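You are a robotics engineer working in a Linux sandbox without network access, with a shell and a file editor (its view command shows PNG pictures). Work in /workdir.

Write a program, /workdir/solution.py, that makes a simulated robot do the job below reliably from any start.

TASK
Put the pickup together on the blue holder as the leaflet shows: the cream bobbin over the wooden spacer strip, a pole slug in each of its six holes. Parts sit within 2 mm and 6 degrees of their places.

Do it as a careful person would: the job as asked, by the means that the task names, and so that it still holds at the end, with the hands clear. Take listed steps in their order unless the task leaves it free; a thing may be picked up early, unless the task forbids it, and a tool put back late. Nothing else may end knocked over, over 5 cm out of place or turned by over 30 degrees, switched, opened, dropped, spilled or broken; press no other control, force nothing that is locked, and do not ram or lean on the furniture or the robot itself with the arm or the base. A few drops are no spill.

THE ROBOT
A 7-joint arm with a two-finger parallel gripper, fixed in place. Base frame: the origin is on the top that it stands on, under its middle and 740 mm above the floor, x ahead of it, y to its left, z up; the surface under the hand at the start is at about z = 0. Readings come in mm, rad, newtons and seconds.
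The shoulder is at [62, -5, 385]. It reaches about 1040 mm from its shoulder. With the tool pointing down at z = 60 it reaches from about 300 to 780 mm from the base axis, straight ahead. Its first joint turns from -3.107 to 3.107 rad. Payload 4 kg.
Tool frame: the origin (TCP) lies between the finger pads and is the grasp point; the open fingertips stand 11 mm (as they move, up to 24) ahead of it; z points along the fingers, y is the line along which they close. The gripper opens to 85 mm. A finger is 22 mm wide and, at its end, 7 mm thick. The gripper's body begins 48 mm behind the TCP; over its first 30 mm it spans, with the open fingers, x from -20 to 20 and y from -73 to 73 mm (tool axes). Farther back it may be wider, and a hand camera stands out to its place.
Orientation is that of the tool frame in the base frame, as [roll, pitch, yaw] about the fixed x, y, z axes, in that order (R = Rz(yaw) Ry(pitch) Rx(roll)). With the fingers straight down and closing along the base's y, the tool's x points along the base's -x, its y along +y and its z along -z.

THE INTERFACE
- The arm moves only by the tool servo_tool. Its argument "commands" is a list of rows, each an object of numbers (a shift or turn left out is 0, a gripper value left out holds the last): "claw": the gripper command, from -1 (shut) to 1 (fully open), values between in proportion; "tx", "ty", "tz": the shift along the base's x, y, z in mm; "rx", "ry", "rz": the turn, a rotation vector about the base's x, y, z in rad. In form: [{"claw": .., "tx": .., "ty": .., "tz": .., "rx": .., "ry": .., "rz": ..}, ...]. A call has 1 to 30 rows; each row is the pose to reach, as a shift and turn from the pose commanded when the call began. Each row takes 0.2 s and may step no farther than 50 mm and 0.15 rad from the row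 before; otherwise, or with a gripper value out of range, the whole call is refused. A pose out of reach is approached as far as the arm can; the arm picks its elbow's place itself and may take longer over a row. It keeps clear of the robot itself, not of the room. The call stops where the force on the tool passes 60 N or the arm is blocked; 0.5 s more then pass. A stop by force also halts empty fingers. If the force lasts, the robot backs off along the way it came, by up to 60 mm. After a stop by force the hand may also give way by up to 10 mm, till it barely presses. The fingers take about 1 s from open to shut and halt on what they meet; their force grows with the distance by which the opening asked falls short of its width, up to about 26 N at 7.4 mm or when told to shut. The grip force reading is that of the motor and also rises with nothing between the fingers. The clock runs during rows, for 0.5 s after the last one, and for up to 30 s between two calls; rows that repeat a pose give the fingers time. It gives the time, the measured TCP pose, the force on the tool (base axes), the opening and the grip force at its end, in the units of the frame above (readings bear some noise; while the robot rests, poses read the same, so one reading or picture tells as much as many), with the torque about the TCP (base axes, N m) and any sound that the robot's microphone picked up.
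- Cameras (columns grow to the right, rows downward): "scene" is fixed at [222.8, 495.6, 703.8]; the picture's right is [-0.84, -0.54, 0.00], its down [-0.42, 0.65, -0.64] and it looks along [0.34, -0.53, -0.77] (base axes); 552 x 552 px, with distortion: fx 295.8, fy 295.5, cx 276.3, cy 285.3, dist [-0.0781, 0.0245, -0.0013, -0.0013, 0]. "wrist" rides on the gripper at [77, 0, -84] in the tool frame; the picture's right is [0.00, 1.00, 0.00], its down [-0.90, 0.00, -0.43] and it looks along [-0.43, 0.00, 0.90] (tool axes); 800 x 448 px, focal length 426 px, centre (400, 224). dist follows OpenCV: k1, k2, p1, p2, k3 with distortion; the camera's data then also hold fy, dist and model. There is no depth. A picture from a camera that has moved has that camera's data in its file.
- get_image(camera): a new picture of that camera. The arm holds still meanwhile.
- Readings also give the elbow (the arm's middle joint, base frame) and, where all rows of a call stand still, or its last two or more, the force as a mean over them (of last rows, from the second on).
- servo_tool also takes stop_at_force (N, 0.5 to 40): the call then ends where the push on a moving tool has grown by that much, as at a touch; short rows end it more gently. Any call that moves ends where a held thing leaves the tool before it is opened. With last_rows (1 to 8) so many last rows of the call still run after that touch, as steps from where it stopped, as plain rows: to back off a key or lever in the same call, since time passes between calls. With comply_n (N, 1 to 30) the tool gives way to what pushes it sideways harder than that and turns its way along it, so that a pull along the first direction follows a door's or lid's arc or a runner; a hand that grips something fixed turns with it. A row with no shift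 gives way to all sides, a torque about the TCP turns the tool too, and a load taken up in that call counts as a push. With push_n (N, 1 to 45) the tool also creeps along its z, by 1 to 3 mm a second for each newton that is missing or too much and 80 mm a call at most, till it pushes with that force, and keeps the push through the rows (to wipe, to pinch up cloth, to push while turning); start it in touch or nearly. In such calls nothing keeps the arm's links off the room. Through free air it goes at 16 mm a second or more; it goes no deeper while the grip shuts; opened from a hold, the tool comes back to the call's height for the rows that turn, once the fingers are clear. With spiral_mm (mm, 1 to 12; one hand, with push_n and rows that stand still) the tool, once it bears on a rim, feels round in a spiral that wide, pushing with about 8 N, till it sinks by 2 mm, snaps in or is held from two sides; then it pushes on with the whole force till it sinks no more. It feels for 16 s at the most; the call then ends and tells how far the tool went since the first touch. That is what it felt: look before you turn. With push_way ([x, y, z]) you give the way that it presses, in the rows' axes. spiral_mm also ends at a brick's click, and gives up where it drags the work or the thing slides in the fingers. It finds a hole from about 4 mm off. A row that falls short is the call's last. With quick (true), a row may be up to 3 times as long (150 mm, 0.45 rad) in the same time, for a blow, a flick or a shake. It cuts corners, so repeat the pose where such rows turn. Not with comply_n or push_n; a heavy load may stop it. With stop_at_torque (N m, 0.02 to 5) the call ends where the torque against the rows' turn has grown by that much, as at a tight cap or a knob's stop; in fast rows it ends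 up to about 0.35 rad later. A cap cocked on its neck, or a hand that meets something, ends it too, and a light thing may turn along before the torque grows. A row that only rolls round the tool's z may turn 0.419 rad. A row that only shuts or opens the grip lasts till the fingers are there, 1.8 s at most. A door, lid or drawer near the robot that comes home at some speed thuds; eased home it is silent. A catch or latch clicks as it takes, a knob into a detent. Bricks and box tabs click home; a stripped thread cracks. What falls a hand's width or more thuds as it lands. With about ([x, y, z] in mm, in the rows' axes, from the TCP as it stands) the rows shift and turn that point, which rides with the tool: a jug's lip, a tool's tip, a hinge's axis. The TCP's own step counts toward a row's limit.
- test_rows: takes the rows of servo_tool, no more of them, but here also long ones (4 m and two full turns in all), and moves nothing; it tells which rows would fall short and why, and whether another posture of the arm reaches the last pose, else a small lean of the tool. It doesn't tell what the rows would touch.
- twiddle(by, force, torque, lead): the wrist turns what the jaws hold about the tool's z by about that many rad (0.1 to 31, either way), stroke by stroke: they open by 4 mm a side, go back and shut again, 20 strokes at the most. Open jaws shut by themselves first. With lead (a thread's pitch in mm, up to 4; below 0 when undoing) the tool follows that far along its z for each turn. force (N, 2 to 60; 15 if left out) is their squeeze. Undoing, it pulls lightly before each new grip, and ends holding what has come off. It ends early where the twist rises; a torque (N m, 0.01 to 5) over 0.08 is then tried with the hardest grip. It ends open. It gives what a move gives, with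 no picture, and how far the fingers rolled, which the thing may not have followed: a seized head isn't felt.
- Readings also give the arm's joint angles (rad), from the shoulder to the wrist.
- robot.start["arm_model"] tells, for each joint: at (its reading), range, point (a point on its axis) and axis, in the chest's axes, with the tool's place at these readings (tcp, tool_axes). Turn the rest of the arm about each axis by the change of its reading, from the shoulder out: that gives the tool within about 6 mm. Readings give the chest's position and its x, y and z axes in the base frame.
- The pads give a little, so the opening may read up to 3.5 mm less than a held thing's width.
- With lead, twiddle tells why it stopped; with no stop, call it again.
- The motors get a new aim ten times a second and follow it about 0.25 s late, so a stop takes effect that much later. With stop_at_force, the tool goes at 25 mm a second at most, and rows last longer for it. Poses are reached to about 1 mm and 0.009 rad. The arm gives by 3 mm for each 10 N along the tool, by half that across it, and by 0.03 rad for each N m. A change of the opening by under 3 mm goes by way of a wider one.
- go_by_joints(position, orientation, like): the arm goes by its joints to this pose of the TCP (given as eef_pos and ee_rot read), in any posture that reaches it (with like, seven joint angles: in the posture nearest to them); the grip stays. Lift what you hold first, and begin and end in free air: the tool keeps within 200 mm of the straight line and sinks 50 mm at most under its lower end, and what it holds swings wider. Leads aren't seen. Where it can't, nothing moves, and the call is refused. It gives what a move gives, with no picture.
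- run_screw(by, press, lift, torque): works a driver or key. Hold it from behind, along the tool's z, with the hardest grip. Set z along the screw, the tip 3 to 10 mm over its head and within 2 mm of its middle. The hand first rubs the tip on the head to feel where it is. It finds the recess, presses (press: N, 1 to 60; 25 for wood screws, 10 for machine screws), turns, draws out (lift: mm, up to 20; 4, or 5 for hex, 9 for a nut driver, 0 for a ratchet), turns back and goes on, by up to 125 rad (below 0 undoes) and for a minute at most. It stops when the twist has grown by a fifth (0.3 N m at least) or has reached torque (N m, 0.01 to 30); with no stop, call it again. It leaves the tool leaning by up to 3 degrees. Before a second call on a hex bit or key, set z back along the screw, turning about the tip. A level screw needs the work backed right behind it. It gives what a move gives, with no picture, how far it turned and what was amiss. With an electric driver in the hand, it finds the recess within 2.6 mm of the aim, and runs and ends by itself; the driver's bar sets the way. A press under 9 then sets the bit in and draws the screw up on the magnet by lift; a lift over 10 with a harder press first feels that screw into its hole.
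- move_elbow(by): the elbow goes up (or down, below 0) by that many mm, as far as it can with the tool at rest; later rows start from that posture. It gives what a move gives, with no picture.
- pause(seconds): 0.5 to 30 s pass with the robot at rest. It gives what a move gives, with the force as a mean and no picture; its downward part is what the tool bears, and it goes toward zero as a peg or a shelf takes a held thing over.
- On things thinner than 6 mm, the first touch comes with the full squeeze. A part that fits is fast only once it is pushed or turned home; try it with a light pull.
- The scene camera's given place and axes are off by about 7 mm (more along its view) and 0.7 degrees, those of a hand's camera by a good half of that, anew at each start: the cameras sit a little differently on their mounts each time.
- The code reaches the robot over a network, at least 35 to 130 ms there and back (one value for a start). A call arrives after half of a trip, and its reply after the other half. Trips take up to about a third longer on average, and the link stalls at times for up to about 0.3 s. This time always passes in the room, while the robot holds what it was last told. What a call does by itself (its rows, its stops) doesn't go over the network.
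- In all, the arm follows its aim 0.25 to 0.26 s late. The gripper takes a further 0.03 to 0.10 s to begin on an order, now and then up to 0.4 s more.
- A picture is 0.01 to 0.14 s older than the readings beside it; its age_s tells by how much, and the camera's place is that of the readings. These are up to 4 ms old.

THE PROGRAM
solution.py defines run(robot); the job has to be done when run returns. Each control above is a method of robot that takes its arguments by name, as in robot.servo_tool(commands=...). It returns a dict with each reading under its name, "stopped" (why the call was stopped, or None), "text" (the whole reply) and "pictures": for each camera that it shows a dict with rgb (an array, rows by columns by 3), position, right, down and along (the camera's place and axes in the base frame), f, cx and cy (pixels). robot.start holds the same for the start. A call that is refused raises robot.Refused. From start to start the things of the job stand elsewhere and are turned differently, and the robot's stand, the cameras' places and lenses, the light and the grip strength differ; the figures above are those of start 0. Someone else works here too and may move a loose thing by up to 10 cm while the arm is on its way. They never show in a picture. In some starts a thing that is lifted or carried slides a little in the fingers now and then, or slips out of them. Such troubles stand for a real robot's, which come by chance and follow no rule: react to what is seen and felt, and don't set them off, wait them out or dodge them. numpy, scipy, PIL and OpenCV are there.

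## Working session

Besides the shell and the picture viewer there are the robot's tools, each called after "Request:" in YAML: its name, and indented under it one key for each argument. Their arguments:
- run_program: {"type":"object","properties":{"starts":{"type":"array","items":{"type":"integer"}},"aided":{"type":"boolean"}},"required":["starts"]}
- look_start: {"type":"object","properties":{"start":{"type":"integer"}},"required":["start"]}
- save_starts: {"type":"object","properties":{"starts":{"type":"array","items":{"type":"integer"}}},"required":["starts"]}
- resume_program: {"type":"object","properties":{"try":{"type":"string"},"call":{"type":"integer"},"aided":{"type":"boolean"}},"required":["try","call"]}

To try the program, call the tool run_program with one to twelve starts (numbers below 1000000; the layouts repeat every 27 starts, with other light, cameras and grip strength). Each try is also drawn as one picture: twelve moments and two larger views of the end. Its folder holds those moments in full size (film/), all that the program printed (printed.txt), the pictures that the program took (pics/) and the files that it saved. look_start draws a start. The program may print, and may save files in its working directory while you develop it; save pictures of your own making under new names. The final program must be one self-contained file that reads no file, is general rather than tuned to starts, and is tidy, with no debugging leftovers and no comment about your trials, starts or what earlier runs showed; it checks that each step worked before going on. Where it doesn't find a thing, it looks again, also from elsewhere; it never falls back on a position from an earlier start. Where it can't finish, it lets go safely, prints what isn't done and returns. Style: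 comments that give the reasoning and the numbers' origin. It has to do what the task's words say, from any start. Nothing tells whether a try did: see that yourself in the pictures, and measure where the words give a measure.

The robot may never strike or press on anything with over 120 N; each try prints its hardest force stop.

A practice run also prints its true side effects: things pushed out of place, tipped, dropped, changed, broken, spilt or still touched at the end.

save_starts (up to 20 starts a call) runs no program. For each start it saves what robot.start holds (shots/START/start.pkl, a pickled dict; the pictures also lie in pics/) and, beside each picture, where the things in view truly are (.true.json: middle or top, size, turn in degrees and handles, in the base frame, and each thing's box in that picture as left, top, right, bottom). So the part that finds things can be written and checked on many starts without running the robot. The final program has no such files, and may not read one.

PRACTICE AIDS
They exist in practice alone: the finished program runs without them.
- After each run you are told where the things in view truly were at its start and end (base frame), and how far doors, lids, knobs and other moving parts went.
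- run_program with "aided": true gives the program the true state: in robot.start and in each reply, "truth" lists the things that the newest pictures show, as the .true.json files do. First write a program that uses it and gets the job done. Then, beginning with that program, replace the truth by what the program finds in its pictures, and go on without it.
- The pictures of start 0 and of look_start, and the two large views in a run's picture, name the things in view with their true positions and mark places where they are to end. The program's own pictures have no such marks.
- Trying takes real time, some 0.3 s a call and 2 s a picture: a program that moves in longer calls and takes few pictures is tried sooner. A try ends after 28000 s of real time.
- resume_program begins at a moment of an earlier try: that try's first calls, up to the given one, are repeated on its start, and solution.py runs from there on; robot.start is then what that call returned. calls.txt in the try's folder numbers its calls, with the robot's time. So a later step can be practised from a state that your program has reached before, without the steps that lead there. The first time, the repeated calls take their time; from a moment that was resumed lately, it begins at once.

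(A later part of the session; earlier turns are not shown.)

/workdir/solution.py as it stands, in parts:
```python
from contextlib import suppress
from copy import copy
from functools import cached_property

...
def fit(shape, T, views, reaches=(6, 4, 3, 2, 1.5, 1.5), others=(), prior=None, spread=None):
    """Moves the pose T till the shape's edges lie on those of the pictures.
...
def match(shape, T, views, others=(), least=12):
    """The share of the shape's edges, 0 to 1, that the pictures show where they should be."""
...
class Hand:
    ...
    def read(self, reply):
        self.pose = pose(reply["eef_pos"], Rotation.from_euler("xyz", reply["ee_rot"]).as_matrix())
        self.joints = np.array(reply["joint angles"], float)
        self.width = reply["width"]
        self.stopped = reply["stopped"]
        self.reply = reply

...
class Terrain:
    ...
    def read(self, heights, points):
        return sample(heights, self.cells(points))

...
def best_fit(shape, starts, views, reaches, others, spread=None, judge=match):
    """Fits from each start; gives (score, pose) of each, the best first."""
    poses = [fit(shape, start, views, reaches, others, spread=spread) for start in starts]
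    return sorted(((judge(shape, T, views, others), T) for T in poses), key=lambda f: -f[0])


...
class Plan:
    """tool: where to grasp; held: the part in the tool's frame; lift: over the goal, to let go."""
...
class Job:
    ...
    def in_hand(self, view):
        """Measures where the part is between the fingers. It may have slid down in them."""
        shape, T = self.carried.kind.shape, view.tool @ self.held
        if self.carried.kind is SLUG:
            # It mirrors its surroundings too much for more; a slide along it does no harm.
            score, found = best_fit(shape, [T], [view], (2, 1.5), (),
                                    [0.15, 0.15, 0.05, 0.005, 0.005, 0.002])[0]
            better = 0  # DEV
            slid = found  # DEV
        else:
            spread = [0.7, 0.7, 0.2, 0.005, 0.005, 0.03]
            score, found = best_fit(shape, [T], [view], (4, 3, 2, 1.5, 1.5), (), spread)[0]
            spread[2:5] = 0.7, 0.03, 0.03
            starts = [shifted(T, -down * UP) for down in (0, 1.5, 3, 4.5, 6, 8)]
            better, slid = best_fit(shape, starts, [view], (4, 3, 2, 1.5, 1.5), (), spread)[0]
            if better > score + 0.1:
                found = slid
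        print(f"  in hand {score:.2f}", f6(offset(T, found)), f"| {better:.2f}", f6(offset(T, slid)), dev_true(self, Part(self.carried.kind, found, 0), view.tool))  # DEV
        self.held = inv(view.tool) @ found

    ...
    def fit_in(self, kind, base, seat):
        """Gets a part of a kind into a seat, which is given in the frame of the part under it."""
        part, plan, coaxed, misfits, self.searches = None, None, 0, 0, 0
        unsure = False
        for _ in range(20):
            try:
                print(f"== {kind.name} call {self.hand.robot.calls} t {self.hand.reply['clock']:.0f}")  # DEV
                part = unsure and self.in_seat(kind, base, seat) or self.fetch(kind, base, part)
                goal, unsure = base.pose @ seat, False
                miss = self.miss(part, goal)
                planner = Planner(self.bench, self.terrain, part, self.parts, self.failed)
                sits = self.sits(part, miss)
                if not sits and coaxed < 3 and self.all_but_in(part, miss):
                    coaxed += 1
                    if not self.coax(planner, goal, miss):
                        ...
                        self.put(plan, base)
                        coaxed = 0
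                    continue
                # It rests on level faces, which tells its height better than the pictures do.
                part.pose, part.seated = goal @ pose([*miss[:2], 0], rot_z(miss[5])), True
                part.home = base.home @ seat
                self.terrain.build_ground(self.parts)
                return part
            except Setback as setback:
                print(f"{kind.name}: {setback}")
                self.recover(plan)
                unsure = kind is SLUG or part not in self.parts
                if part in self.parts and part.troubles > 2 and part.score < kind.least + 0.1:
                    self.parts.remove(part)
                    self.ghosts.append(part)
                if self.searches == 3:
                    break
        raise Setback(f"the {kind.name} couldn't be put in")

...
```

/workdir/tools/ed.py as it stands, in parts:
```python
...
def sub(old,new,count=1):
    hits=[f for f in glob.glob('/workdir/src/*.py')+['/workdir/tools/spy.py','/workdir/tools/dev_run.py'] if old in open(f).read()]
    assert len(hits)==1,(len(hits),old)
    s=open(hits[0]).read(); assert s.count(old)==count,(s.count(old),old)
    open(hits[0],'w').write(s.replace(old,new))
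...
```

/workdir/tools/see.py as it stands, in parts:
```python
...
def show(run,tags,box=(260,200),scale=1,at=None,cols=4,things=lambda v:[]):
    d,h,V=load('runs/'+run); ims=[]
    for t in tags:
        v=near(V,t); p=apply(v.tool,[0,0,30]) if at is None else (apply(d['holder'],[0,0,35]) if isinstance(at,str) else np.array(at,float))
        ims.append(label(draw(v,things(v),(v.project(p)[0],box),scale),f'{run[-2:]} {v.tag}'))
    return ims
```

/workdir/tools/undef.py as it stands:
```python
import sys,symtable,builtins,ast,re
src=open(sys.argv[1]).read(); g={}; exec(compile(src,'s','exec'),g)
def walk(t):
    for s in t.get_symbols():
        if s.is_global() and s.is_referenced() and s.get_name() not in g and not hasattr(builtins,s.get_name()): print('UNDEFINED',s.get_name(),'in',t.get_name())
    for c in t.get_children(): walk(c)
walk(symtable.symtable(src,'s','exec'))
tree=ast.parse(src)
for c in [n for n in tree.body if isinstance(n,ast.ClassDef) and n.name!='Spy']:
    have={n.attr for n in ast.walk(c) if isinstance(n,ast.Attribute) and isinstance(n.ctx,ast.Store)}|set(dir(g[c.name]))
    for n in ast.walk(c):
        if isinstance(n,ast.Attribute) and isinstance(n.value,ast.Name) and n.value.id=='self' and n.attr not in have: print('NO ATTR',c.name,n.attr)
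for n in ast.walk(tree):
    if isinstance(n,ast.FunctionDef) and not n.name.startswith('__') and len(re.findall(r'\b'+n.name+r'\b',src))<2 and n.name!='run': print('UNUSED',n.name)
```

```bash
cd /workdir; cat src/j_search.py
```

```text
# ---------------------------------------------------------------------------------------------
# Finding parts: their colour tells where to try, their edges in several pictures decide.
# ---------------------------------------------------------------------------------------------

class Part:
    def __init__(self, kind, T, score):
        self.kind, self.pose, self.score = kind, T, score
        self.placed = False    # let go over its seat
        self.seated = False    # and seen to be in it
        self.home = T          # once it is seated: where it would be if nothing had any play
        self.troubles = 0      # tries since it was last in the fingers
        self.drawn = 0 * UP    # the shift by which it was last drawn along

    @property
    def middle(self):
        return apply(self.pose, self.kind.middle)

    @property
    def lies(self):
        """Whether it is a slug that has fallen over."""
        return self.kind is SLUG and abs(self.pose[2, 2]) < 0.7

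    @property
    def tilt(self):
        """How far it is from the right way up."""
        return min(lean(self.pose @ turn) for turn in self.kind.turns)

    @property
    def solid(self):
        return self.kind.shape, self.pose


def suits(colours, tinted):
    """For each tint, from 0 to 1, how well it suits one of the colours."""
    return np.max([np.prod([within(tinted[..., k], *ranges[k], soft)
                            for k, soft in enumerate((0.03, 0.04, 0.15))], 0)
                   for ranges in colours], 0)


def coloured(terrain, kind, view):
    return suits(kind.tints, terrain.tinted(view)) * terrain.over_bench(view)


def tints_at(terrain, view, points, others):
    """The picture's tints at points, less the wood's; nan where they aren't to be seen."""
    flat = points.reshape(-1, 3)
    pixels, shown = view.shows(flat)
    for shape, place in others:
        shown[shown] = ~shape.hides(apply(inv(place), flat[shown]), apply(inv(place), view.eye))
    tinted = tints(sample(view.image, pixels)) - terrain.wood
    # The floor is grey too; it counts as wood.
    tinted *= terrain.over_bench(view, *pixels.T)[:, None]
    return np.where(shown[:, None], tinted, np.nan).reshape(points.shape)


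def mean_seen(votes, least, otherwise=0.0):
    """The mean of the votes that aren't nan, made up to at least so many with another value."""
    count = np.isfinite(votes).sum()
    return (np.nansum(votes) + otherwise * max(least - count, 0)) / max(count, least)


def best_views(views, kind, T, count):
    """The views that show a part at T whole and near, from as many sides as may be."""
    middle, points, chosen = apply(T, kind.middle), apply(T, kind.shape.skin[::9]), []
    merits = {view: view.shows(points)[1].mean() ** 2 / np.linalg.norm(view.eye - middle)
              for view in views}
    while len(chosen) < count and max(merits.values(), default=0) > 0:
        chosen.append(max(merits, key=merits.get))
        del merits[chosen[-1]]
        for view in merits:
            apart = np.linalg.norm(unit(view.eye - middle) - unit(chosen[-1].eye - middle))
            merits[view] *= min(1, 0.5 + apart)
    return chosen


def peaks(score, count, apart, least):
    """Row and column of the highest peaks that are so many cells apart."""
    score = score.copy()
    for _ in range(count):
        row, column = np.unravel_index(score.argmax(), score.shape)
        if score[row, column] < least:
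            return
        yield row, column
        cv2.circle(score, (int(column), int(row)), apart, -1, -1)


def open_cells(terrain, parts, grow):
    """The cells of the bench that no known loose part covers."""
    free = terrain.on_bench.copy()
    for part in parts:
        if not part.seated:
            free &= ~terrain.outline(apply(part.pose, part.kind.shape.skin), grow)[::2, ::2]
    return free


def likely_poses(terrain, kind, views, parts):
    """Level poses in which a patch of the kind's colour has the kind's size, the best first."""
    length, width, height = kind.size
    # A long part rests on the highest ground under it.
    points = terrain.grid.copy()
    points[..., 2] = ndimage.maximum_filter(points[..., 2], 12) + height
    votes, seen = gather(views, lambda view: coloured(terrain, kind, view), points)
    votes = votes / np.maximum(seen, 1.5) * open_cells(terrain, parts, 1)
    y, x = np.mgrid[-50:51:2, -50:51:2]
    yaws, scores = np.arange(72) * np.pi / 36, []
    # The second half turn is for the part on its side.
    for yaw in yaws:
        beyond = np.maximum(np.abs(x * np.cos(yaw) + y * np.sin(yaw)) - length / 2,
                            np.abs(y * np.cos(yaw) - x * np.sin(yaw))
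                            - (width if yaw < 3.14 else height) / 2)
        inside, around = np.clip(0.5 - beyond / 2, 0, 1), (beyond > 2) & (beyond < 7)
        scores.append(cv2.filter2D(votes, -1, inside / inside.sum() - around / around.sum())
                      * (1 if yaw < 3.14 else 0.7))
    # The easel's foot is too wide for any part, but its print has many patches of their colours.
    wide = cv2.morphologyEx(terrain.clutter[::2, ::2], cv2.MORPH_OPEN, np.ones((31, 31))) > 0
    for row, column in peaks(np.max(scores, 0) * ~wide, 8, 14, 0.08):
        yaw = yaws[np.argmax([score[row, column] for score in scores])]
        yield pose(points[row, column] - height * UP, rot_z(heading(terrain.holder) + yaw))


def attitudes(terrain, kind, T):
    """Poses about a level one: as it is, then leaning on something, on its side or upside down."""
    middle = apply(T, kind.middle)
    for roll, pitch in ((0, 0), (0, 0.15), (0, -0.15), (0.45, 0), (-0.45, 0), (0.9, 0), (-0.9, 0),
                        (1.57, 0), (-1.57, 0), (3.14, 0)):
        for yaw in (0, np.pi) if len(kind.turns) == 1 else (0,):
            R = T[:3, :3] @ rot_z(yaw) @ rot_y(pitch) @ rot_x(roll)
            start = pose(middle - R @ kind.middle, R)
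            # By an edge, it isn't known yet whether the part lies on the upper or lower level.
            points = apply(start, kind.shape.skin)
            ground = terrain.read(terrain.ground, points)
            low, high = ground.min() - points[:, 2].min(), (ground - points[:, 2]).max()
            for rise in (low, high) if high - low > 3 else (high,):
                yield shifted(start, rise * UP)


def likeness(terrain, kind, T, views, others):
    """From 0 to 1, how well edges and colours bear out that a part of the kind is at T."""
    def colour(shares, along=0):
        points = apply(T, kind.middle + kind.size * np.array(shares) + [along, 0, 0])
        return np.array([suits(kind.tints, tints_at(terrain, view, points, others))
                         for view in views])

    inner = colour([(x, y, z) for x in np.linspace(-0.4, 0.4, 11) for y in (-0.3, 0.3)
                    for z in (0, 0.4)])
    # A longer thing or a shadow of the same colour goes on beyond the ends.
    beyond = kind.shape.skin[:, 0].max() + 7
    ends = [mean_seen(colour([(0, y, 0.4) for y in (-0.2, 0, 0.2)], s * beyond), 3, 0.5)
            for s in (1, -1)]
    return (match(kind.shape, T, views, others, 1.5 * kind.size[0])
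            * within(sunk(kind.shape, T, others), -np.inf, 2.5, 3)
            * min(1, 0.2 + mean_seen(inner, 44)) * (1 - 0.4 * max(ends)))


def sunk(shape, T, others):
    """How deep a pose reaches into the bench, or into the others, of which the board is first."""
    skin = apply(T, shape.skin[::5])
    return max(others[0][1][2, 3] - BOARD_TOP - skin[:, 2].min(),
               *(-np.percentile(other.distance(apply(inv(place), skin)), 5)
                 for other, place in others))


def merit(shape, T, views, others):
    """The match, less for a pose in the bench, board or holder, which are known to 0.7 mm.

    The outline of a bar that leans on an edge fits a flatter pose inside that edge just as well.
    """
    return match(shape, T, views, others) - 0.15 * max(sunk(shape, T, others[:2]) - 0.7, 0)


def best_fit(shape, starts, views, reaches, others, spread=None, judge=match):
    """Fits from each start; gives (score, pose) of each, the best first."""
    poses = [fit(shape, start, views, reaches, others, spread=spread) for start in starts]
    return sorted(((judge(shape, T, views, others), T) for T in poses), key=lambda f: -f[0])


def polish(shape, T, views, others):
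    """A fit can catch on a neighbouring edge; starts a little aside get it out of that."""
    steps = np.diag([3, 2.5, 2.5, 0.2, 0.06, 0.06])
    score, T = best_fit(shape, [T], views, (4, 3, 2, 2, 1.5, 1.5), others, judge=merit)[0]
    for _ in range(3):
        starts = [nudge(T, sign * step) for step in steps for sign in (1, -1)]
        better, found = best_fit(shape, starts, views, (4, 3, 2, 1.5), others, judge=merit)[0]
        if better < score + 0.02:
            break
        score, T = best_fit(shape, [found], views, (1.5, 1.5), others, judge=merit)[0]
    return T


def fit_any_way(terrain, kind, T, views, others):
    """The best pose near T, however the part may lie. The right way up is the likeliest."""
    def rank(found):
        return found[0] - 0.08 * (Part(kind, found[1], 0).tilt > 1.2)

    shape, tries = kind.shape, []
    for start in attitudes(terrain, kind, T):
        start = fit(shape, start, views[:3], (9, 7, 5), others,
                    spread=[10, 10, 2, 0.005, 0.005, 0.5])
        tries += best_fit(shape, [start], views[:3], (5, 3, 2), others, judge=merit)
        score, best = max(tries, key=rank)
        if len(tries) >= 4 and score > 0.62 and lean(best) < 0.15:
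            break
    starts = [found for _, found in sorted(tries, key=rank)[-4:]]
    tries = sorted(best_fit(shape, starts, views, (4, 3, 2, 1.5), others, judge=merit), key=rank)
    if tries[-1][0] > 0.25:
        polished = [polish(shape, T, views[:4], others) for _, T in tries[-2:]]
        tries = [(merit(shape, T, views, others), T) for T in polished]
    return max(tries, key=rank)[1]


def find_part(terrain, kind, views, parts):
    """The best of the places where a long part may be, or None."""
    best = None
    for T in likely_poses(terrain, kind, views, parts):
        near = best_views(views, kind, T, 5)
        others = terrain.around(T, parts)
        T = fit_any_way(terrain, kind, T, near, others)
        part = Part(kind, T, likeness(terrain, kind, T, near, others))
        if part.score > (best.score if best else 0.3):
            best = part
        if part.score > 0.55:
            break
    return best


def slug_poses(foot):
    """A slug over a point of the ground: standing, and lying in any of eight directions."""
    lying = [rot_z(k * np.pi / 8) @ rot_y(np.pi / 2) for k in range(8)]
    return [pose(foot)], [pose(foot + SLUG_RADIUS * UP - R @ SLUG.middle, R) for R in lying]


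def slug_likeness(terrain, T, views, others):
    """A slug's sides mirror the ground, but the top of a standing one is a grey spot, and along
    a lying one runs a grey streak. Unlike other things' edges, these end on all four sides."""
    standing, middle = abs(T[2, 2]) > 0.7, apply(T, SLUG.middle)
    stations, lanes = np.meshgrid([-1, 0, 1], np.linspace(-1.6, 1.6, 5), indexing="ij")
    long, wide, end = (1, 0.5, 5) if standing else (5, 1, 10.5)
    zones = np.array([np.dstack([x + length * stations, y + wide * lanes]) for x, y, length in (
        (0, 0, long), (0, 6, long), (0, -6, long), (end, 0, 1), (-end, 0, 1))])
    votes = [np.zeros((7, 0))]
    for view in views:
        sight = unit(middle - view.eye)
        across = unit(np.cross(sight, T[:3, 0 if standing else 2]))
        if standing:
            points = middle + 7.2 * UP + zones @ [np.cross(across, sight), across]
            points[0, ..., 2] = middle[2] + 7.2
        else:
            points = middle - SLUG_RADIUS * sight + zones @ [T[:3, 2], across]
        # Known parts that show beside it don't count: the sides' points are put behind those.
        for shape, place in others[2:]:
            behind = view.eye + 1.3 * (points[1:] - view.eye)
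            covered = shape.hides(apply(inv(place), behind.reshape(-1, 3)),
                                  apply(inv(place), view.eye)).reshape(4, 3, 5)
            points[1:][covered] = behind[covered]
        tinted = tints_at(terrain, view, points, others)
        vote = np.fmax.reduce(suits(SLUG.tints, tinted), 2)
        if not standing:
            # Where there is no streak, most of it is a third darker than the wood on both sides.
            light = np.sort(tinted[..., 2])[..., 2]
            ground = np.fmin.reduce(light[1:3].mean(1))
            darker = within(light - ground, -1.5, -0.3, 0.2) * within(ground, -0.7, 1, 0.2)
            vote[[0, 3, 4]] = np.fmax(vote, 0.8 * darker)[[0, 3, 4]]
        votes.append(np.vstack([vote, np.fmax.reduce(suits([GREEN], tinted[1:3]), 2)]))
    spot, *sides, left, right = np.hstack(votes)
    # On the green mailer's rim there is a white tab of about a slug's length.
    tab = abs(mean_seen(left, 1) - mean_seen(right, 1)) * (not standing)
    # One side may have a grey neighbour.
    sides = np.sort([mean_seen(side, 3, 0.3) for side in sides]) @ [0, 0, 0.65, 0.35]
    # The ends and screws of bigger things look much alike, but have no free air round them.
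    ring = middle + [rot_z(k * np.pi / 8) @ [9, 0, 0] for k in range(16)]
    taken = terrain.read(terrain.clutter, ring) > terrain.read(terrain.ground, ring) + 6
    for shape, place in others:
        taken &= shape.distance(apply(inv(place), ring)) > 4
    return (match(SLUG.shape, T, views, others, 60) * max(mean_seen(spot, 6) - sides, 0)
            * max(1 - 1.5 * taken.mean(), 0.5) * (1 - 0.55 * tab))


def fit_slug(terrain, starts, views, others):
    """A slug either stands or lies on something level; only the mailer's 2 mm aren't known."""
    standing = abs(starts[0][2, 2]) > 0.7
    spread = [5, 5, 1, 0.002, 0.002, 0.002] if standing else [1, 5, 5, 0.5, 0.002, 0.002]
    _, T = best_fit(SLUG.shape, starts, views, (5, 4, 3, 2), others, spread)[0]
    # The ends of a lying one are too short to draw the fit to them from afar.
    poses = [fit(SLUG.shape, T @ pose(along * UP), views, (3, 2, 1.5, 1.5), others,
                 spread=spread) for along in ((0,) if standing else (0, 3, -3, 6, -6))]
    return max((Part(SLUG, T, slug_likeness(terrain, T, views, others)) for T in poses),
               key=lambda part: part.score)


def find_slugs(terrain, views, parts):
    """All that look like slugs, the likeliest first. Their sides mirror what is about, but the
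    top of a standing one is grey, and so is a streak along the back of a lying one."""
    grey = {view: coloured(terrain, SLUG, view) for view in views}
    odd = {view: np.maximum(grey[view], 0.6 - terrain.bare(view)) * terrain.over_bench(view)
           for view in views}
    # The print on the boxes has grey spots too, and so have the guitar's metal parts.
    tall = terrain.clutter[::2, ::2] > terrain.grid[..., 2] + 6
    free = open_cells(terrain, parts, 2) * (1 - cv2.blur(tall.astype(np.float32), (11, 11)))
    found = []
    for lying, (images, height) in enumerate(((grey, SLUG_LENGTH), (odd, 1.6 * SLUG_RADIUS))):
        votes, seen = gather(views, images.get, terrain.grid + height * UP)
        votes = votes / np.maximum(seen, 2)
        spot = cv2.GaussianBlur(votes, (0, 0), 0.8) - cv2.blur(votes, (9, 9))
        for row, column in peaks(spot * free, 50, 3, 0.05):
            starts = slug_poses(terrain.grid[row, column])[lying]
            near = best_views(views, SLUG, starts[0], 5)
            found.append(fit_slug(terrain, starts, near, terrain.around(starts[0], parts)))
    slugs = []
    for part in sorted(found, key=lambda part: -part.score):
        if part.score > 0.15 and all(np.linalg.norm(part.middle - s.middle) > 7 for s in slugs):
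            slugs.append(part)
    return slugs


def bedded(terrain, shape, T, views, others):
    """A level pose set down on the ground, if it is near it.

    The shadow at a part's foot hides its lowest edges, so that it seems up to 1 mm too high.
    """
    gap = terrain.gap_under(shape, T)
    if abs(gap) > 1.6:
        return T
    upright = np.abs(T[2, :3]) > 0.7
    return fit(shape, shifted(T, -gap * UP), views, (2, 1.5, 1.5), others,
               spread=np.r_[np.where(upright, 0.01, 2), np.where(upright, 0.1, 1e-4)])


def screws_seen(T, views):
    """Whether the black bobbin's screw heads are on the face where its pose T has them.

    Both faces have the same outline, but the heads are over twice as bright as the flange.
    """
    votes = 0
    for view in views:
        facing = unit(apply(inv(T), view.eye) - BLACK.middle)[2]
        z = 12.7 if facing > 0 else -0.7
        heads, flange = (view.shows(apply(T, [(x, y, z) for x in HOLE_XS for y in ys]))
                         for ys in ((-1.2, 1.2), (-6.5, 6.5)))
        if abs(facing) > 0.25 and min(heads[1].sum(), flange[1].sum()) > 5:
            heads, flange = (np.median(sample(view.image, pixels[shown])) + 0.03
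                             for pixels, shown in (heads, flange))
            votes += facing * np.clip(np.log(heads / flange) - 0.25, -0.25, 0.5)
    return votes >= 0


def refit_part(terrain, part, views, others):
    """A long part as close pictures show it near where it was thought to be."""
    kind, shape = part.kind, part.kind.shape
    score, T = best_fit(shape, [part.pose], views, (6, 4, 3, 2, 1.5, 1.5), others, judge=merit)[0]
    if score < 0.62:
        T = polish(shape, T, views, others)
    if match(shape, T, views, others) < 0.45 or sunk(shape, T, others[:2]) > 1.2:
        R = rot_z(heading(part.pose))
        any_way = fit_any_way(terrain, kind, pose(part.middle - kind.middle, R), views, others)
        T = max(T, any_way, key=lambda found: merit(shape, found, views, others))
    if kind is BASEPLATE:
        # Only the keeper bar tells its ends apart.
        turned = polish(shape, T @ pose(turn=rot_z(np.pi)), views, others)
        T = max(T, turned, key=lambda found: match(shape, found, views, others))
    if kind is BLACK and not screws_seen(T, views):
        T = fit(shape, T @ WHITE.turns[2], views, (4, 3, 2, 1.5, 1.5), others)
    # Shadows make a thin part seem to lean a little. Lying level is the likelier, if it fits.
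    face = np.abs(T[2, :3]).argmax()
    R = swing(T[:3, face] * np.sign(T[2, face]), UP) @ T[:3, :3]
    spread = np.r_[5, 5, 5, np.where(np.arange(3) == face, 0.5, 1e-4)]
    score, level = best_fit(shape, [pose(apply(T, kind.middle) - R @ kind.middle, R)], views,
                            (3, 2, 1.5, 1.5), others, spread, merit)[0]
    found = Part(kind, T, likeness(terrain, kind, T, views, others))
    if score > merit(shape, T, views, others) - 0.05:
        found.pose = bedded(terrain, shape, level, views, others)
    return found


def refit_slug(terrain, part, views, others):
    """A slug as close pictures show it near where it was thought to be."""
    T = part.pose @ SLUG.turns[int(part.pose[2, 2] < -0.7)]
    if part.placed:
        # In its hole it shows hardly more than its top. If it stuck on the way down, its sides show.
        spread = [2, 2, 1, 0.002, 0.002, 0.002]
        score, high = best_fit(SLUG.shape, [pose(T[:3, 3] + rise * UP) for rise in (3, 6, 9, 12)],
                               views, (4, 3, 2, 1.5, 1.5), others, spread)[0]
        print(f"  stuck? {score:.2f}", (high - T)[:3, 3].round(1), filled(views, T))  # DEV
        if score > 0.5 and high[2, 3] > T[2, 3] + 2.5:
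            return Part(SLUG, high, score)
        return Part(SLUG, T, float(filled(views, T)))
    if T[2, 2] > 0.7:
        gap = terrain.gap_under(SLUG.shape, T)
        starts = [pose(T[:3, 3] - drop * UP) for drop in ((gap,) if abs(gap) < 4 else (0, gap))]
    else:
        starts = [pose(part.middle - R @ SLUG.middle, R) for R in
                  [rot_z(np.arctan2(T[1, 2], T[0, 2]) + turn) @ rot_y(np.pi / 2)
                   for turn in (0, 0.3, -0.3)]]
    found = fit_slug(terrain, starts, views, others)
    found.pose = bedded(terrain, SLUG.shape, found.pose, views, others)
    return found


def filled(views, T):
    """Whether there is a slug in the cream bobbin's hole at T.

    An empty hole has at most 0.3 of the flange's brightness, a slug's top at least 0.5.
    """
    top = apply(T, [(x, y, SLUG_LENGTH) for x in (-0.8, 0.8) for y in (-0.8, 0.8)])
    flange = apply(T, [(x, y, 12) for x in (-3, 0, 3) for y in (-6, 6)])
    ratios = [sample(view.image, view.project(top)[0]).mean()
              / np.median(sample(view.image, view.project(flange)[0]))
              for view in views if view.shows(top)[1].all()]
    return len(ratios) > 0 and np.median(ratios) > 0.42
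```

```bash
cd /workdir; cat src/k_plan.py; cat tools/spy.py tools/dev_run.py; cat tools/ends.py; cat tools/ed.py
```

```text
# ---------------------------------------------------------------------------------------------
# Choosing a grasp that works both where a part lies and where it is to go.
# ---------------------------------------------------------------------------------------------

PAD = 11.0      # half a finger's width
RELEASE = 4.0   # by how much the fingers open to let go
LEANS = np.radians([0, 8, -8, 16, -16, 25, -25, 35, -35, 45, -45, 52, -52, 58, -58])
# One finger's underside, as (x, out from the pad's face, back from the tip), and its weight as a
# share of a full hit. It is 7 mm thick at the end, 14 mm at 18 mm back and 20 mm at 36 mm back.
FINGER = np.array([(x, out, 0, 1 / 14) for x in np.linspace(-PAD, PAD, 7) for out in (0, 3.5, 7)]
                  + [(x, out, back, 1 / 14) for x in (-PAD, PAD) for out in (0, 7)
                     for back in (4, 9, 15, 24)]
                  + [(x, out, back, 1 / 20) for x in np.linspace(-PAD, PAD, 5)
                     for out, back in ((10, 9), (14, 18), (20, 36), (35, 48))])
# Points 4 mm under the spheres round the hand: a sphere's middle, and the way from there.
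BELLY = np.array([np.r_[sphere[:3], (sphere[3] + 4) * slanted(k * np.pi / 3, 0.9 * (k < 6))]
                  for sphere in BODY[:8] for k in range(7)])


class Goal:
    """A pose to put a part in, from at most so high (mm), and what it costs to choose it."""

    def __init__(self, T, drop, cost=0.0, seat=False):
        self.pose, self.drop, self.cost, self.seat = T, drop, cost, seat


class Plan:
    """tool: where to grasp; held: the part in the tool's frame; lift: over the goal, to let go."""

    def __init__(self, tool, held, width, opening, goal, lift, cost):
        self.tool, self.held, self.width, self.opening = tool, held, width, opening
        self.goal, self.lift, self.cost = goal, lift, cost


def closings(part):
    """Lines to close the fingers along: (the part's pose, the line, its angle to the faces)."""
    T = part.pose
    if part.kind is not SLUG:
        stances = [(T, axis) for axis in range(3)]
    elif abs(T[2, 2]) > 0.7:
        stances = [(T @ pose(turn=rot_z(k * np.pi / 12)), 1) for k in range(12)]
    else:
        across = unit(np.cross(UP, T[:3, 2]))
        T = pose(T[:3, 3], np.c_[np.cross(across, T[:3, 2]), across, T[:3, 2]])
        stances = [(T, 1), (T, 2)]
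    # Near the end of the arm's reach, the tool has to lean away from the robot.
    outward = unit((part.middle - SHOULDER) * [1, 1, 0])
    far = not reachable(pose(part.middle + 25 * UP, POINT_DOWN), 25)
    for stance, axis in stances:
        normal = stance[:3, axis]
        level, slope = unit(normal * [1, 1, 0]), np.arcsin(min(abs(normal[2]), 1))
        lines = [normal] * bool(0.035 < slope < 0.8) + [level] * bool(slope < 0.9)
        if far and slope < 0.9 and abs(level @ outward) > 0.4 and len(stances) < 4:
            lines += [unit(level + rise * np.sign(level @ outward) * UP) for rise in (0.13, 0.22)]
        for line in lines:
            yield stance, line, np.arccos(min(abs(line @ normal), 1))


def bites(points, shifts, least):
    """Ways to set the pads on a part's points, which are given in the tool's axes.

    Rows of: the TCP's place, the width, the depth, and a cost. The hold is the better the more
    points touch well inside both pads, and the farther the part could slide before it drops.
    """
    rows = []
    for shift in shifts:
        beside = points[np.abs(points[:, 0] - shift) < PAD + 1]
        # The fingers can't span the baseplate's feet, but may stop over them.
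        floor = beside[np.abs(beside[:, 1]) > OPEN / 2 - 3, 2].min(initial=np.inf) - 1.2
        x, y, z = beside[beside[:, 2] < floor].T
        if len(x) < 4:
            continue
        sides = (y > y.max() - 0.3, y < y.min() + 0.3)
        depths = np.r_[least:7:0.5, 7:12]
        tips = max(z[side].min() for side in sides) + depths
        inside = np.minimum(tips[:, None] - z, PAD - np.abs(x - shift)).clip(0, 4)
        firms = np.min([inside[:, side].sum(1) for side in sides], 0).clip(0, 80)
        width, middle = np.ptp(y), (y.max() + y.min()) / 2
        rows += [(shift, middle, tip - tip_ahead(width), width, depth,
                  2 / np.sqrt(firm) + 4 / (depth + 2) + 0.3 * (width > 45) + (shift / 25) ** 2)
                 for tip, depth, firm in zip(tips, depths, firms) if firm > 2 and tip < floor]
    return rows


def grasps(part):
    """Arrays over all grasps: tool poses, the part's poses, widths, skews and basic costs."""
    # The pads lose a flat side that they overlap by 2 mm, and hold it at 3 mm.
    shifts, slants, least, standing = np.arange(-24, 25, 4), LEANS, 3, False
    if part.kind is SLUG:
        standing = abs(part.pose[2, 2]) > 0.7
        shifts = np.array([-8.5, -6, 0, 6, 8.5]) if standing else np.arange(-14, 15)
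        slants, least = (LEANS[:7], 3) if standing else (LEANS, 1.5)
    found = []
    for stance, line, skew in closings(part):
        points = apply(stance, part.kind.shape.skin) - part.middle
        down = unit(line[2] * line - UP)
        for slant in slants:
            ahead = rot(line * slant) @ down
            R = np.c_[np.cross(line, ahead), line, ahead]
            for *place, width, depth, cost in bites(points @ R, shifts, least):
                # Pads that meet a standing slug only at its top can knock it over.
                cost += (1.2 * np.arccos(min(-ahead[2], 1)) + 2 * skew
                         + 0.4 * max(6 - depth, 0) * standing)
                for turn in (1, -1):
                    # A slug is best seen, and its hole too, on the camera's side of the pads.
                    hidden = 0.04 * abs(turn * place[0] + 6) * standing
                    found.append((pose(part.middle + R @ place, R * [turn, turn, 1]), stance,
                                  width, skew, cost + hidden))
    if not found:
        raise Setback("it offers the fingers no hold")
    return [np.array(column) for column in zip(*found)]


def hand_points(tools, widths, openings):
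    """For each tool pose, the points of the fingers and of the underside of the hand's body."""
    tips = np.maximum(tip_ahead(widths), tip_ahead(openings))
    x, out, back = FINGER[:, :3].T
    # The pads' faces sweep in to the part.
    half = np.where(out > 0, openings[:, None], widths[:, None] + 1) / 2
    x, y, z = np.broadcast_arrays(x, half + out, tips[:, None] - back)
    local = np.hstack([np.dstack([x, y, z]), np.dstack([x, -y, z]),
                       np.tile(BELLY[:, :3], (len(tools), 1, 1))])
    points = local @ tools[:, :3, :3].transpose(0, 2, 1) + tools[:, None, :3, 3]
    points[:, -len(BELLY):] += BELLY[:, 3:]
    return points


class Planner:
    """Weighs grasps of one part against the bench as it is now."""

    WEIGHTS = np.r_[FINGER[:, 3], FINGER[:, 3], np.full(len(BELLY), 0.5)]

    def __init__(self, bench, terrain, part, parts, failed):
        self.bench, self.terrain, self.part, self.failed = bench, terrain, part, failed
        fixed, loose = terrain.ground, terrain.clutter.copy()
        for known in parts:
            loose[terrain.outline(apply(known.pose, known.kind.shape.skin), 2.5)] = 0
        for other in parts:
            if other is not part and not other.seated:
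                terrain.stamp(loose, *other.solid)
        self.fixed, self.loose = (cv2.dilate(h, np.ones((3, 3))) for h in (fixed, loose))
        self.near = cv2.dilate(np.maximum(fixed, loose), np.ones((9, 9)))

    def depth(self, heights, points):
        return self.terrain.read(heights, points) - points[..., 2]

    def crowding(self, points):
        """The cost of setting the fingers on loose things, or within 4 mm of anything."""
        hit = (self.depth(self.loose, points) + 0.3).clip(0, 5) @ self.WEIGHTS
        return 1.5 * hit + 0.25 * self.depth(self.near, points).clip(0, 4) @ self.WEIGHTS

    def picks(self):
        """The grasps that get down to the part, the best first."""
        tools, stances, widths, skews, costs = grasps(self.part)
        for failed in self.failed:
            apart = np.linalg.norm(tools[:, :3, 3] - failed[:3, 3], axis=1)
            across = np.linalg.norm(np.cross(tools[:, :3, 1], failed[:3, 1]), axis=1)
            costs = costs + 1.5 * np.exp(-(apart / 8) ** 2 - (across / 0.3) ** 2)
        openings = np.minimum(widths[:, None] + [9, 6, 3.5], OPEN)
        totals = costs[:, None] + [0, 0.15, 0.6]
        for some in np.array_split(np.arange(len(tools)), len(tools) // 1000 + 1):
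            for k in range(3):
                points = hand_points(tools[some], widths[some], openings[some, k])
                gap = -self.depth(self.fixed, points).max(1)
                totals[some, k] += (self.crowding(points) + 0.5 * (1.4 - gap).clip(0)
                                    + 99 * (gap < 0.4))
        costs, openings = totals.min(1), np.choose(totals.argmin(1), openings.T)
        order = np.argsort(costs)[:(costs < 25).sum()]
        return [column[order] for column in (tools, stances, widths, openings, skews, costs)]

    def workable(self, T, width):
        above = shifted(T, 45 * UP)
        return (abs(spin_of(T)) < 2.8 and reachable(T, 6) and reachable(above, 3)
                and min(self.bench.room(P, width) for P in (T, above)) > 4)

    def plan(self, goals):
        """The cheapest way to get the part to one of the goals, or None."""
        picks, best = self.picks(), None
        # A part held by its corners turns in the fingers; the baseplate's thin edges don't.
        askew = 0.15 if self.part.kind is BASEPLATE else 0.06
        # The magnet falls the last 3 mm into a slot with 1 mm of play: the pads have to centre it.
        widest = 20 if self.part.kind is MAGNET else OPEN
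        for first in range(0, len(picks[0]), 300):
            tools, stances, widths, openings, skews, costs = (c[first:first + 300] for c in picks)
            able = np.array([self.workable(T, width) for T, width in zip(tools, openings)])
            helds = np.linalg.inv(tools) @ stances
            for goal in goals:
                bound = best.cost if best else np.inf
                ends = goal.pose @ np.linalg.inv(helds)
                live = np.flatnonzero(able & (costs + goal.cost < bound) & (ends[:, 2, 2] < -0.5)
                                      & ((skews < askew) & (widths < widest) | (not goal.seat)))
                if not len(live):
                    continue
                points = hand_points(ends[live], widths[live], widths[live] + RELEASE)
                lifts = (self.depth(self.fixed, points).max(1) + 0.6).clip(0)
                points[..., 2] += lifts[:, None]
                totals = (costs[live] + goal.cost + 0.06 * lifts + 99 * (lifts > goal.drop)
                          + (2.5 if goal.seat else 1) * np.arccos(-ends[live, 2, 2].clip(-1, 1))
                          + 1.5 * (self.depth(self.loose, points).clip(0, 5) @ self.WEIGHTS))
                for k in np.argsort(totals)[:40]:
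                    n = live[k]
                    total = totals[k] + sum(0.03 * spin_of(T) ** 2 for T in (tools[n], ends[n]))
                    if total < min(bound, 40) and self.workable(ends[n], widths[n]):
                        best = Plan(tools[n], helds[n], widths[n], openings[n], goal, lifts[k], total)
                        bound = total
            if best and best.cost < costs[-1]:
                break
        return best

    def way_out(self):
        """The level shift that takes the part clear of its neighbours, or into easier reach.

        It doesn't go back where the last one came from, nor near the bench's edge.
        """
        skin = apply(self.part.pose, self.part.kind.shape.skin)
        heights = np.maximum(self.fixed, self.loose)
        wide = cv2.blur(cv2.dilate(heights, np.ones((15, 15))), (15, 15))
        shifts = [rot_z(k * np.pi / 8) @ [18, 0, 0] for k in range(16)]
        return min(shifts, key=lambda shift: (
            self.depth(wide, skin + shift).clip(0, 6).mean()
            + sum(3 * (self.depth(heights, skin + share * shift) - 1).clip(0, 4).mean()
                  for share in (0.3, 0.6, 1))
            + 0.05 * max(np.hypot(*(self.part.middle + shift - SHOULDER)[:2]) - 680, 0)
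            + max(-unit(shift) @ self.part.drawn / 18, 0)
            + 9 * (apply(inv(self.terrain.holder), skin + shift)[:, 1].min() < FRONT_EDGE + 20)))

    def press(self, shift):
        """The tool's pose with the shut fingertips on the part's top, to go on by a shift."""
        skin = apply(self.part.pose, self.part.kind.shape.skin)
        top = skin[skin[:, 2] > skin[:, 2].max() - 0.8].mean(0)
        if self.part.tilt < 0.15:
            top[:2] = self.part.middle[:2]
        spots = [(x, y, tip_ahead(0)) for x in (0, 4, -4, 8, -8) for y in (0, 2.5, -2.5, 5, -5)]
        far = not reachable(pose(top + 25 * UP, POINT_DOWN), 25)
        tilt = 0.2 * far * np.cross(unit((top - SHOULDER) * [1, 1, 0]), UP)[:2]
        turns = [tool_turn(k * np.pi / 12, tilt) for k in range(24)]
        tools = np.array([pose(top - R @ spot, R) for spot in spots for R in turns])
        points = hand_points(tools, *np.zeros((2, len(tools))))
        costs = np.linalg.norm((tools[:, :3, 3] - top)[:, :2], axis=1) / 10
        for moved in (points, points + shift / 2, points + shift):
            costs += self.crowding(moved) + 3 * (self.depth(self.fixed, moved).max(1) + 1).clip(0)
        return next((tools[k] for k in np.argsort(costs)
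                     if costs[k] < 20 and self.workable(tools[k], 0)), None)

    def clear_spots(self, length, count):
        """Poses on the board round which so long a part and the fingers have room."""
        holder, spots = self.terrain.holder, []
        x, y = np.mgrid[-length / 2 - 12:length / 2 + 13:2, -34:35:2]
        patch = np.c_[x.ravel(), y.ravel(), 0 * x.ravel()]
        heights = np.maximum(self.fixed, self.loose)
        for x in range(-170, 171, 15):
            for y in range(-55, 66, 15):
                for yaw in np.arange(4) * np.pi / 4:
                    T = holder @ pose([x, y, 0], rot_z(yaw))
                    over = self.depth(heights, apply(T, patch))
                    # The part itself must lie on the board; the fingers may be beyond its edge.
                    if np.abs(over[(np.abs(patch[:, :2]) < [length / 2 + 8, 22]).all(1)]).max() < 2:
                        spots.append((100 * np.mean(over > 2) + np.hypot(x, y - 20) / 100, T))
        chosen = []
        for _, T in sorted(spots, key=lambda spot: spot[0]):
            if len(chosen) < count and all(np.linalg.norm(offset(T, other) / [60, 60, 1, 1, 1, 0.7])
                                           > 1 for other in chosen):
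                chosen.append(T)
        return chosen

    def rims(self):
        """Goals to stand a slug up: clear places just inside the board's back and right edges.

        A lying slug is taken at one corner of the leaning pads. Once it is upright, their other
        corner hangs lower than its foot, and needs the step down to the bench.
        """
        holder, heights = self.terrain.holder, np.maximum(self.fixed, self.loose)
        x, y = np.mgrid[-30:31:2, -30:31:2].reshape(2, -1)
        nearness = np.clip(1 - np.hypot(x, y) / 30, 0, 1) ** 2
        spots = [holder @ pose([*place, 0]) for place in
                 [(x, 84.5) for x in range(-90, 191, 10)] + [(204.5, y) for y in range(20, 71, 10)]]
        chosen = []
        for T in sorted(spots, key=lambda T: abs(offset(holder, T)[0] - 60) / 200 + nearness @ (
                self.depth(heights, apply(T, np.c_[x, y, 0 * x])) > 1)):
            if len(chosen) < 5 and all(np.linalg.norm(offset(T, other)) > 35 for other in chosen):
                chosen.append(T)
        return [Goal(T @ pose(turn=rot_z(k * np.pi / 2)) @ turn, 0.3, 3)
                for T in chosen for k in range(4) for turn in SLUG.turns]

    def stand_up(self):
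        """A plan for a lying slug: to a rim, or to lie where it can be stood up from."""
        rims, goals = self.rims(), []
        plan = self.plan(rims)
        # With nothing in the way, standing it up costs about 7.5.
        if plan and plan.cost < 10.5:
            return plan
        laid = pose(SLUG_RADIUS * UP, rot_y(np.pi / 2)) @ pose(-SLUG.middle)
        for T in self.clear_spots(SLUG_LENGTH, 8):
            later = copy(self)
            later.part = Part(SLUG, T @ laid, 1)
            next_plan = later.plan(rims)
            if next_plan:
                goals += [Goal(T @ laid @ pose(turn=rot_z(half)) @ turn, 0.8, next_plan.cost + 2)
                          for half in (0, np.pi) for turn in SLUG.turns]
        return self.plan(rims + goals)

    def stopovers(self):
        """Where to put the part down to take it anew, if it can't go straight to its seat."""
        kind = self.part.kind
        spots = self.clear_spots(kind.size.max(), 6)
        # A part that can't be righted at once falls flat when it is let go aslant, or comes to
        # lie on its side if it was upside down.
        goals = []
        for roll, pitch, cost in ((0, 0, 3), (0.35, 0, 4.5), (0.75, 0, 6.5), (1.57, 0, 8),
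                                  (0, 1.0, 9)):
            if roll + pitch > max(self.part.tilt - 0.4, 0):
                continue
            for sign in (1, -1) if roll + pitch else (1,):
                R = rot_x(sign * roll) @ rot_y(sign * pitch)
                rest = pose(-(kind.shape.skin @ R[2]).min() * UP, R)
                goals += [Goal(T @ pose(turn=rot_z(half)) @ rest @ turn,
                               0.3 if kind is SLUG else 6, cost)
                          for T in spots for half in (0, np.pi) for turn in kind.turns[::2]]
        return goals

import pickle, time, traceback
np.set_printoptions(precision=2,suppress=True,linewidth=200)
class Spy:
    def __init__(s,robot): s.r=robot; s.truth={}; s.last={}; s.start=robot.start; s.Refused=robot.Refused; s.note(robot.start); s.calls=0
    def note(s,g):
        for t in g.get('truth',[]) or []:
            s.truth[(t['name'],tuple(t['centre']))]=t; s.last[t['name']]=t
        if 'truth' in g: s.now=g['truth']
        return g
    def __getattr__(s,k):
        f=getattr(s.r,k)
        def call(**a):
            s.calls+=1
            g=s.note(f(**a))
            if g.get('stopped') and 'stop_at_force' not in a: print('  STOP',s.calls,k,g['stopped'][:90],np.round(g['eef_pos']))
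            if 'elbow' in g and g['elbow'][2]<330: print('  LOW ELBOW',s.calls,k,np.round(g['elbow']))
            return g
        return call
ALL=[]
_look=Hand.look
def _logged(self):
    v=_look(self); ALL.append(dict(jpg=cv2.imencode(".jpg",v.rgb,[cv2.IMWRITE_JPEG_QUALITY,98,cv2.IMWRITE_JPEG_SAMPLING_FACTOR,cv2.IMWRITE_JPEG_SAMPLING_FACTOR_444])[1],given=v.given,f=v.f,centre=v.centre,width=v.width,tag=self.robot.calls,truth=[t for t in getattr(self.robot,'now',[]) if any(k in t['name'] for k in ('slug','bobbin','magnet','spacer','baseplate'))])); return v
Hand.look=_logged
def dump(bench,spy,name='log.pkl',**more):
    pickle.dump(dict(log=ALL,truth=list(spy.truth.values()),holder=bench.holder,mount=bench.hand.mount_error,**more),open(name,'wb'))
def f6(o): return f'{o[:3].round(2)} {np.degrees(o[3:]).round(1)}'
NAMES={'baseplate':('pickup baseplate',11),'spacer strip':('spacer strip',2),'magnet':('bar magnet',2),'black bobbin':('black bobbin',6.5),'cream bobbin':('cream bobbin',6),'pole slug':('pole slug',7)}
def dev_true(job,part,frame=np.eye(4)):
    name,z=NAMES[part.kind.name]; c=apply(part.pose,[0,0,z])
    L=[t for t in getattr(job.hand.robot,'now',[]) if t['name']==name]
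    if not L: return 'T:none'
    t=min(L,key=lambda t:np.linalg.norm(t['centre']-c))
    return f"T:{((t['centre']-c)@frame[:3,:3]).round(1)} tilt {t['tilt']}"


_run=run
def run(robot):
    robot=Spy(robot); t=time.time(); jobs=[]
    out=open('out.txt','w')
    import builtins
    def pr(*a,**k):
        builtins.print(*a,file=out,flush=True)
        if a and not str(a[0]).startswith((' ','=','[')): builtins.print(*a)
    globals()['print']=pr
    init=Job.__init__
    def keep(s,r): init(s,r); jobs.append(s)
    Job.__init__=keep
    try:
        _run(robot); print('t',round(time.time()-t),'cpu',round(time.process_time()),'calls',robot.calls)
    except Exception: print(traceback.format_exc()[-600:])
    finally: dump(jobs[0].bench,robot)
import re,glob,sys,pickle,numpy as np
for f in sorted(glob.glob('/workdir/runs/*/out.txt')):
    run=f.split('/')[-2]
    if run[:3]<sys.argv[1]: continue
    s=open(f).read(); out=run
    for name,y in (('baseplate',0),('black bobbin',-9.6),('cream bobbin',9.6)):
        m=re.findall(r'last '+name+r' \S+ \[.*?\] \[.*?\] \[(.*?)\] \[(.*?)\]',s)
        if m:
            p=np.array(m[-1][0].split(),float); r=np.array(m[-1][1].split(),float); out+=f' | {name[:5]} {p[0]:5.2f} {p[1]-y:5.2f} z{p[2]:.1f} yaw{r[2]:4.1f}'
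    try:
        d=pickle.load(open(f.replace('out.txt','log.pkl'),'rb')); H=d['holder']; h=[t for t in d['truth'] if t['name']=='pickup holder'][0]
        sl=np.array([t['centre'] for t in d['log'][-1]['truth']+d['log'][-2]['truth'] if 'slug' in t['name']]); q=(sl-H[:3,3])@H[:3,:3]
        e=np.c_[(q[:,0]+30)%10-5,q[:,1]-9.6]; out+=f' | slugs mean {e.mean(0).round(1)} max {np.linalg.norm(e,axis=1).max():.1f} H {H[:2,3].round(1)}'
    except Exception as e: pass
    print(out)
import glob
def sub(old,new,count=1):
    hits=[f for f in glob.glob('/workdir/src/*.py')+['/workdir/tools/spy.py','/workdir/tools/dev_run.py'] if old in open(f).read()]
    assert len(hits)==1,(len(hits),old)
    s=open(hits[0]).read(); assert s.count(old)==count,(s.count(old),old)
    open(hits[0],'w').write(s.replace(old,new))
def between(a,b,new):
    hits=[f for f in glob.glob('/workdir/src/*.py') if a in open(f).read()]
    assert len(hits)==1,(len(hits),a)
    s=open(hits[0]).read(); assert s.count(a)==1,a
    i=s.index(a); j=s.index(b,i) if b else len(s)
    open(hits[0],'w').write(s[:i]+new+s[j:])
```

```bash
cd /workdir; cat > /tmp/e1.py <<'EOF'
import sys; sys.path.insert(0,'/workdir/tools')
from ed import *
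sub('''from contextlib import suppress
from copy import copy
''','''"""Puts a guitar pickup together on its blue holder, in the order of the leaflet.

The order is: baseplate, spacer strip, magnet, black bobbin, cream bobbin (over the spacer), and
a pole slug in each of the cream bobbin's six holes.

The parts have about 0.7 mm of play, while the hand camera sits up to several mm off its given
place. So the camera is first calibrated on the holder. Pictures of the whole bench then give the
parts and a height map. Each part is measured from close by just before it is taken, since it may
have been moved, and again in the fingers, since it may have slid. It is lowered by feel, and
looked at in its seat. Whatever goes wrong, the part is looked for anew and the step begins again.

Lengths are in mm, angles in rad, forces in N; places are in the base frame unless said otherwise.
"""

from contextlib import suppress
from copy import copy
''')
sub('''            score, found = best_fit(shape, [T], [view], (2, 1.5), (),
                                    [0.15, 0.15, 0.05, 0.005, 0.005, 0.002])[0]
            better = 0  # DEV
''','''            found = fit(shape, T, [view], (2, 1.5), spread=[0.15, 0.15, 0.05, 0.005, 0.005, 0.002])
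            score = better = match(shape, found, [view])  # DEV
''')
sub('''                        best = Plan(tools[n], helds[n], widths[n], openings[n], goal, lifts[k], total)
''','''                        best = Plan(tools[n], helds[n], widths[n], openings[n], goal, lifts[k],
                                    total)
''')
sub('''        # In its hole it shows hardly more than its top. If it stuck on the way down, its sides show.
''','''        # In its hole it shows hardly more than its top. If it stuck halfway, its sides show.
''')
sub('''        for _ in range(20):
            try:
''','''        # A part takes two rounds if all goes well, and about five more for each fall.
        for _ in range(30):
            try:
''')
sub('''    except Setback as setback:
        print(f"Stopped: {setback}.")
''','''    except Exception as trouble:   # whatever it is, the hand has to let go and get clear
        print(f"Stopped: {trouble}.")
''')
EOF
python3 /tmp/e1.py
cat > tools/final.sh <<'EOF'
#!/bin/bash
# final.sh -> solution.py without DEV lines
cd /workdir; cat src/*.py | grep -v '# DEV' > solution.py; python3 -m py_compile solution.py
python3 tools/undef.py solution.py
awk 'length>100{print FILENAME": "FNR": "length}' solution.py
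EOF
chmod +x tools/final.sh; tools/final.sh; wc -l solution.py; python3 -m pyflakes solution.py 2>&1 | head; python3 -m vulture solution.py 2>&1 | head -3
python3 - <<'EOF'
import ast,re,collections
s=open('/workdir/solution.py').read(); t=ast.parse(s)
names=collections.Counter(re.findall(r'[A-Za-z_]\w*',re.sub(r'#.*','',s)))
for n in ast.walk(t):
    if isinstance(n,(ast.FunctionDef,ast.ClassDef)) and names[n.name]<2: print('unused def',n.name)
    if isinstance(n,ast.Name) and isinstance(n.ctx,ast.Store) and names[n.id]<2: print('unused name',n.id)
    if isinstance(n,ast.Attribute) and isinstance(n.ctx,ast.Store):
        loads=[m for m in ast.walk(t) if isinstance(m,ast.Attribute) and m.attr==n.attr and isinstance(m.ctx,ast.Load)]
        if not loads: print('unused attr',n.attr)
for f in ast.walk(t):
    if isinstance(f,ast.FunctionDef):
        st={n.id for n in ast.walk(f) if isinstance(n,ast.Name) and isinstance(n.ctx,ast.Store)}|{a.arg for a in f.args.args}
        ld={n.id for n in ast.walk(f) if isinstance(n,ast.Name) and isinstance(n.ctx,ast.Load)}
        u=st-ld-{'_','self'}
        if u: print('unused local',f.name,u)
EOF
```

```text
UNDEFINED x in top
UNDEFINED out in top
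UNDEFINED back in top
UNDEFINED sphere in top
UNDEFINED k in top
2434 solution.py
python3.13: No module named pyflakes
python3.13: No module named vulture
unused def run
```

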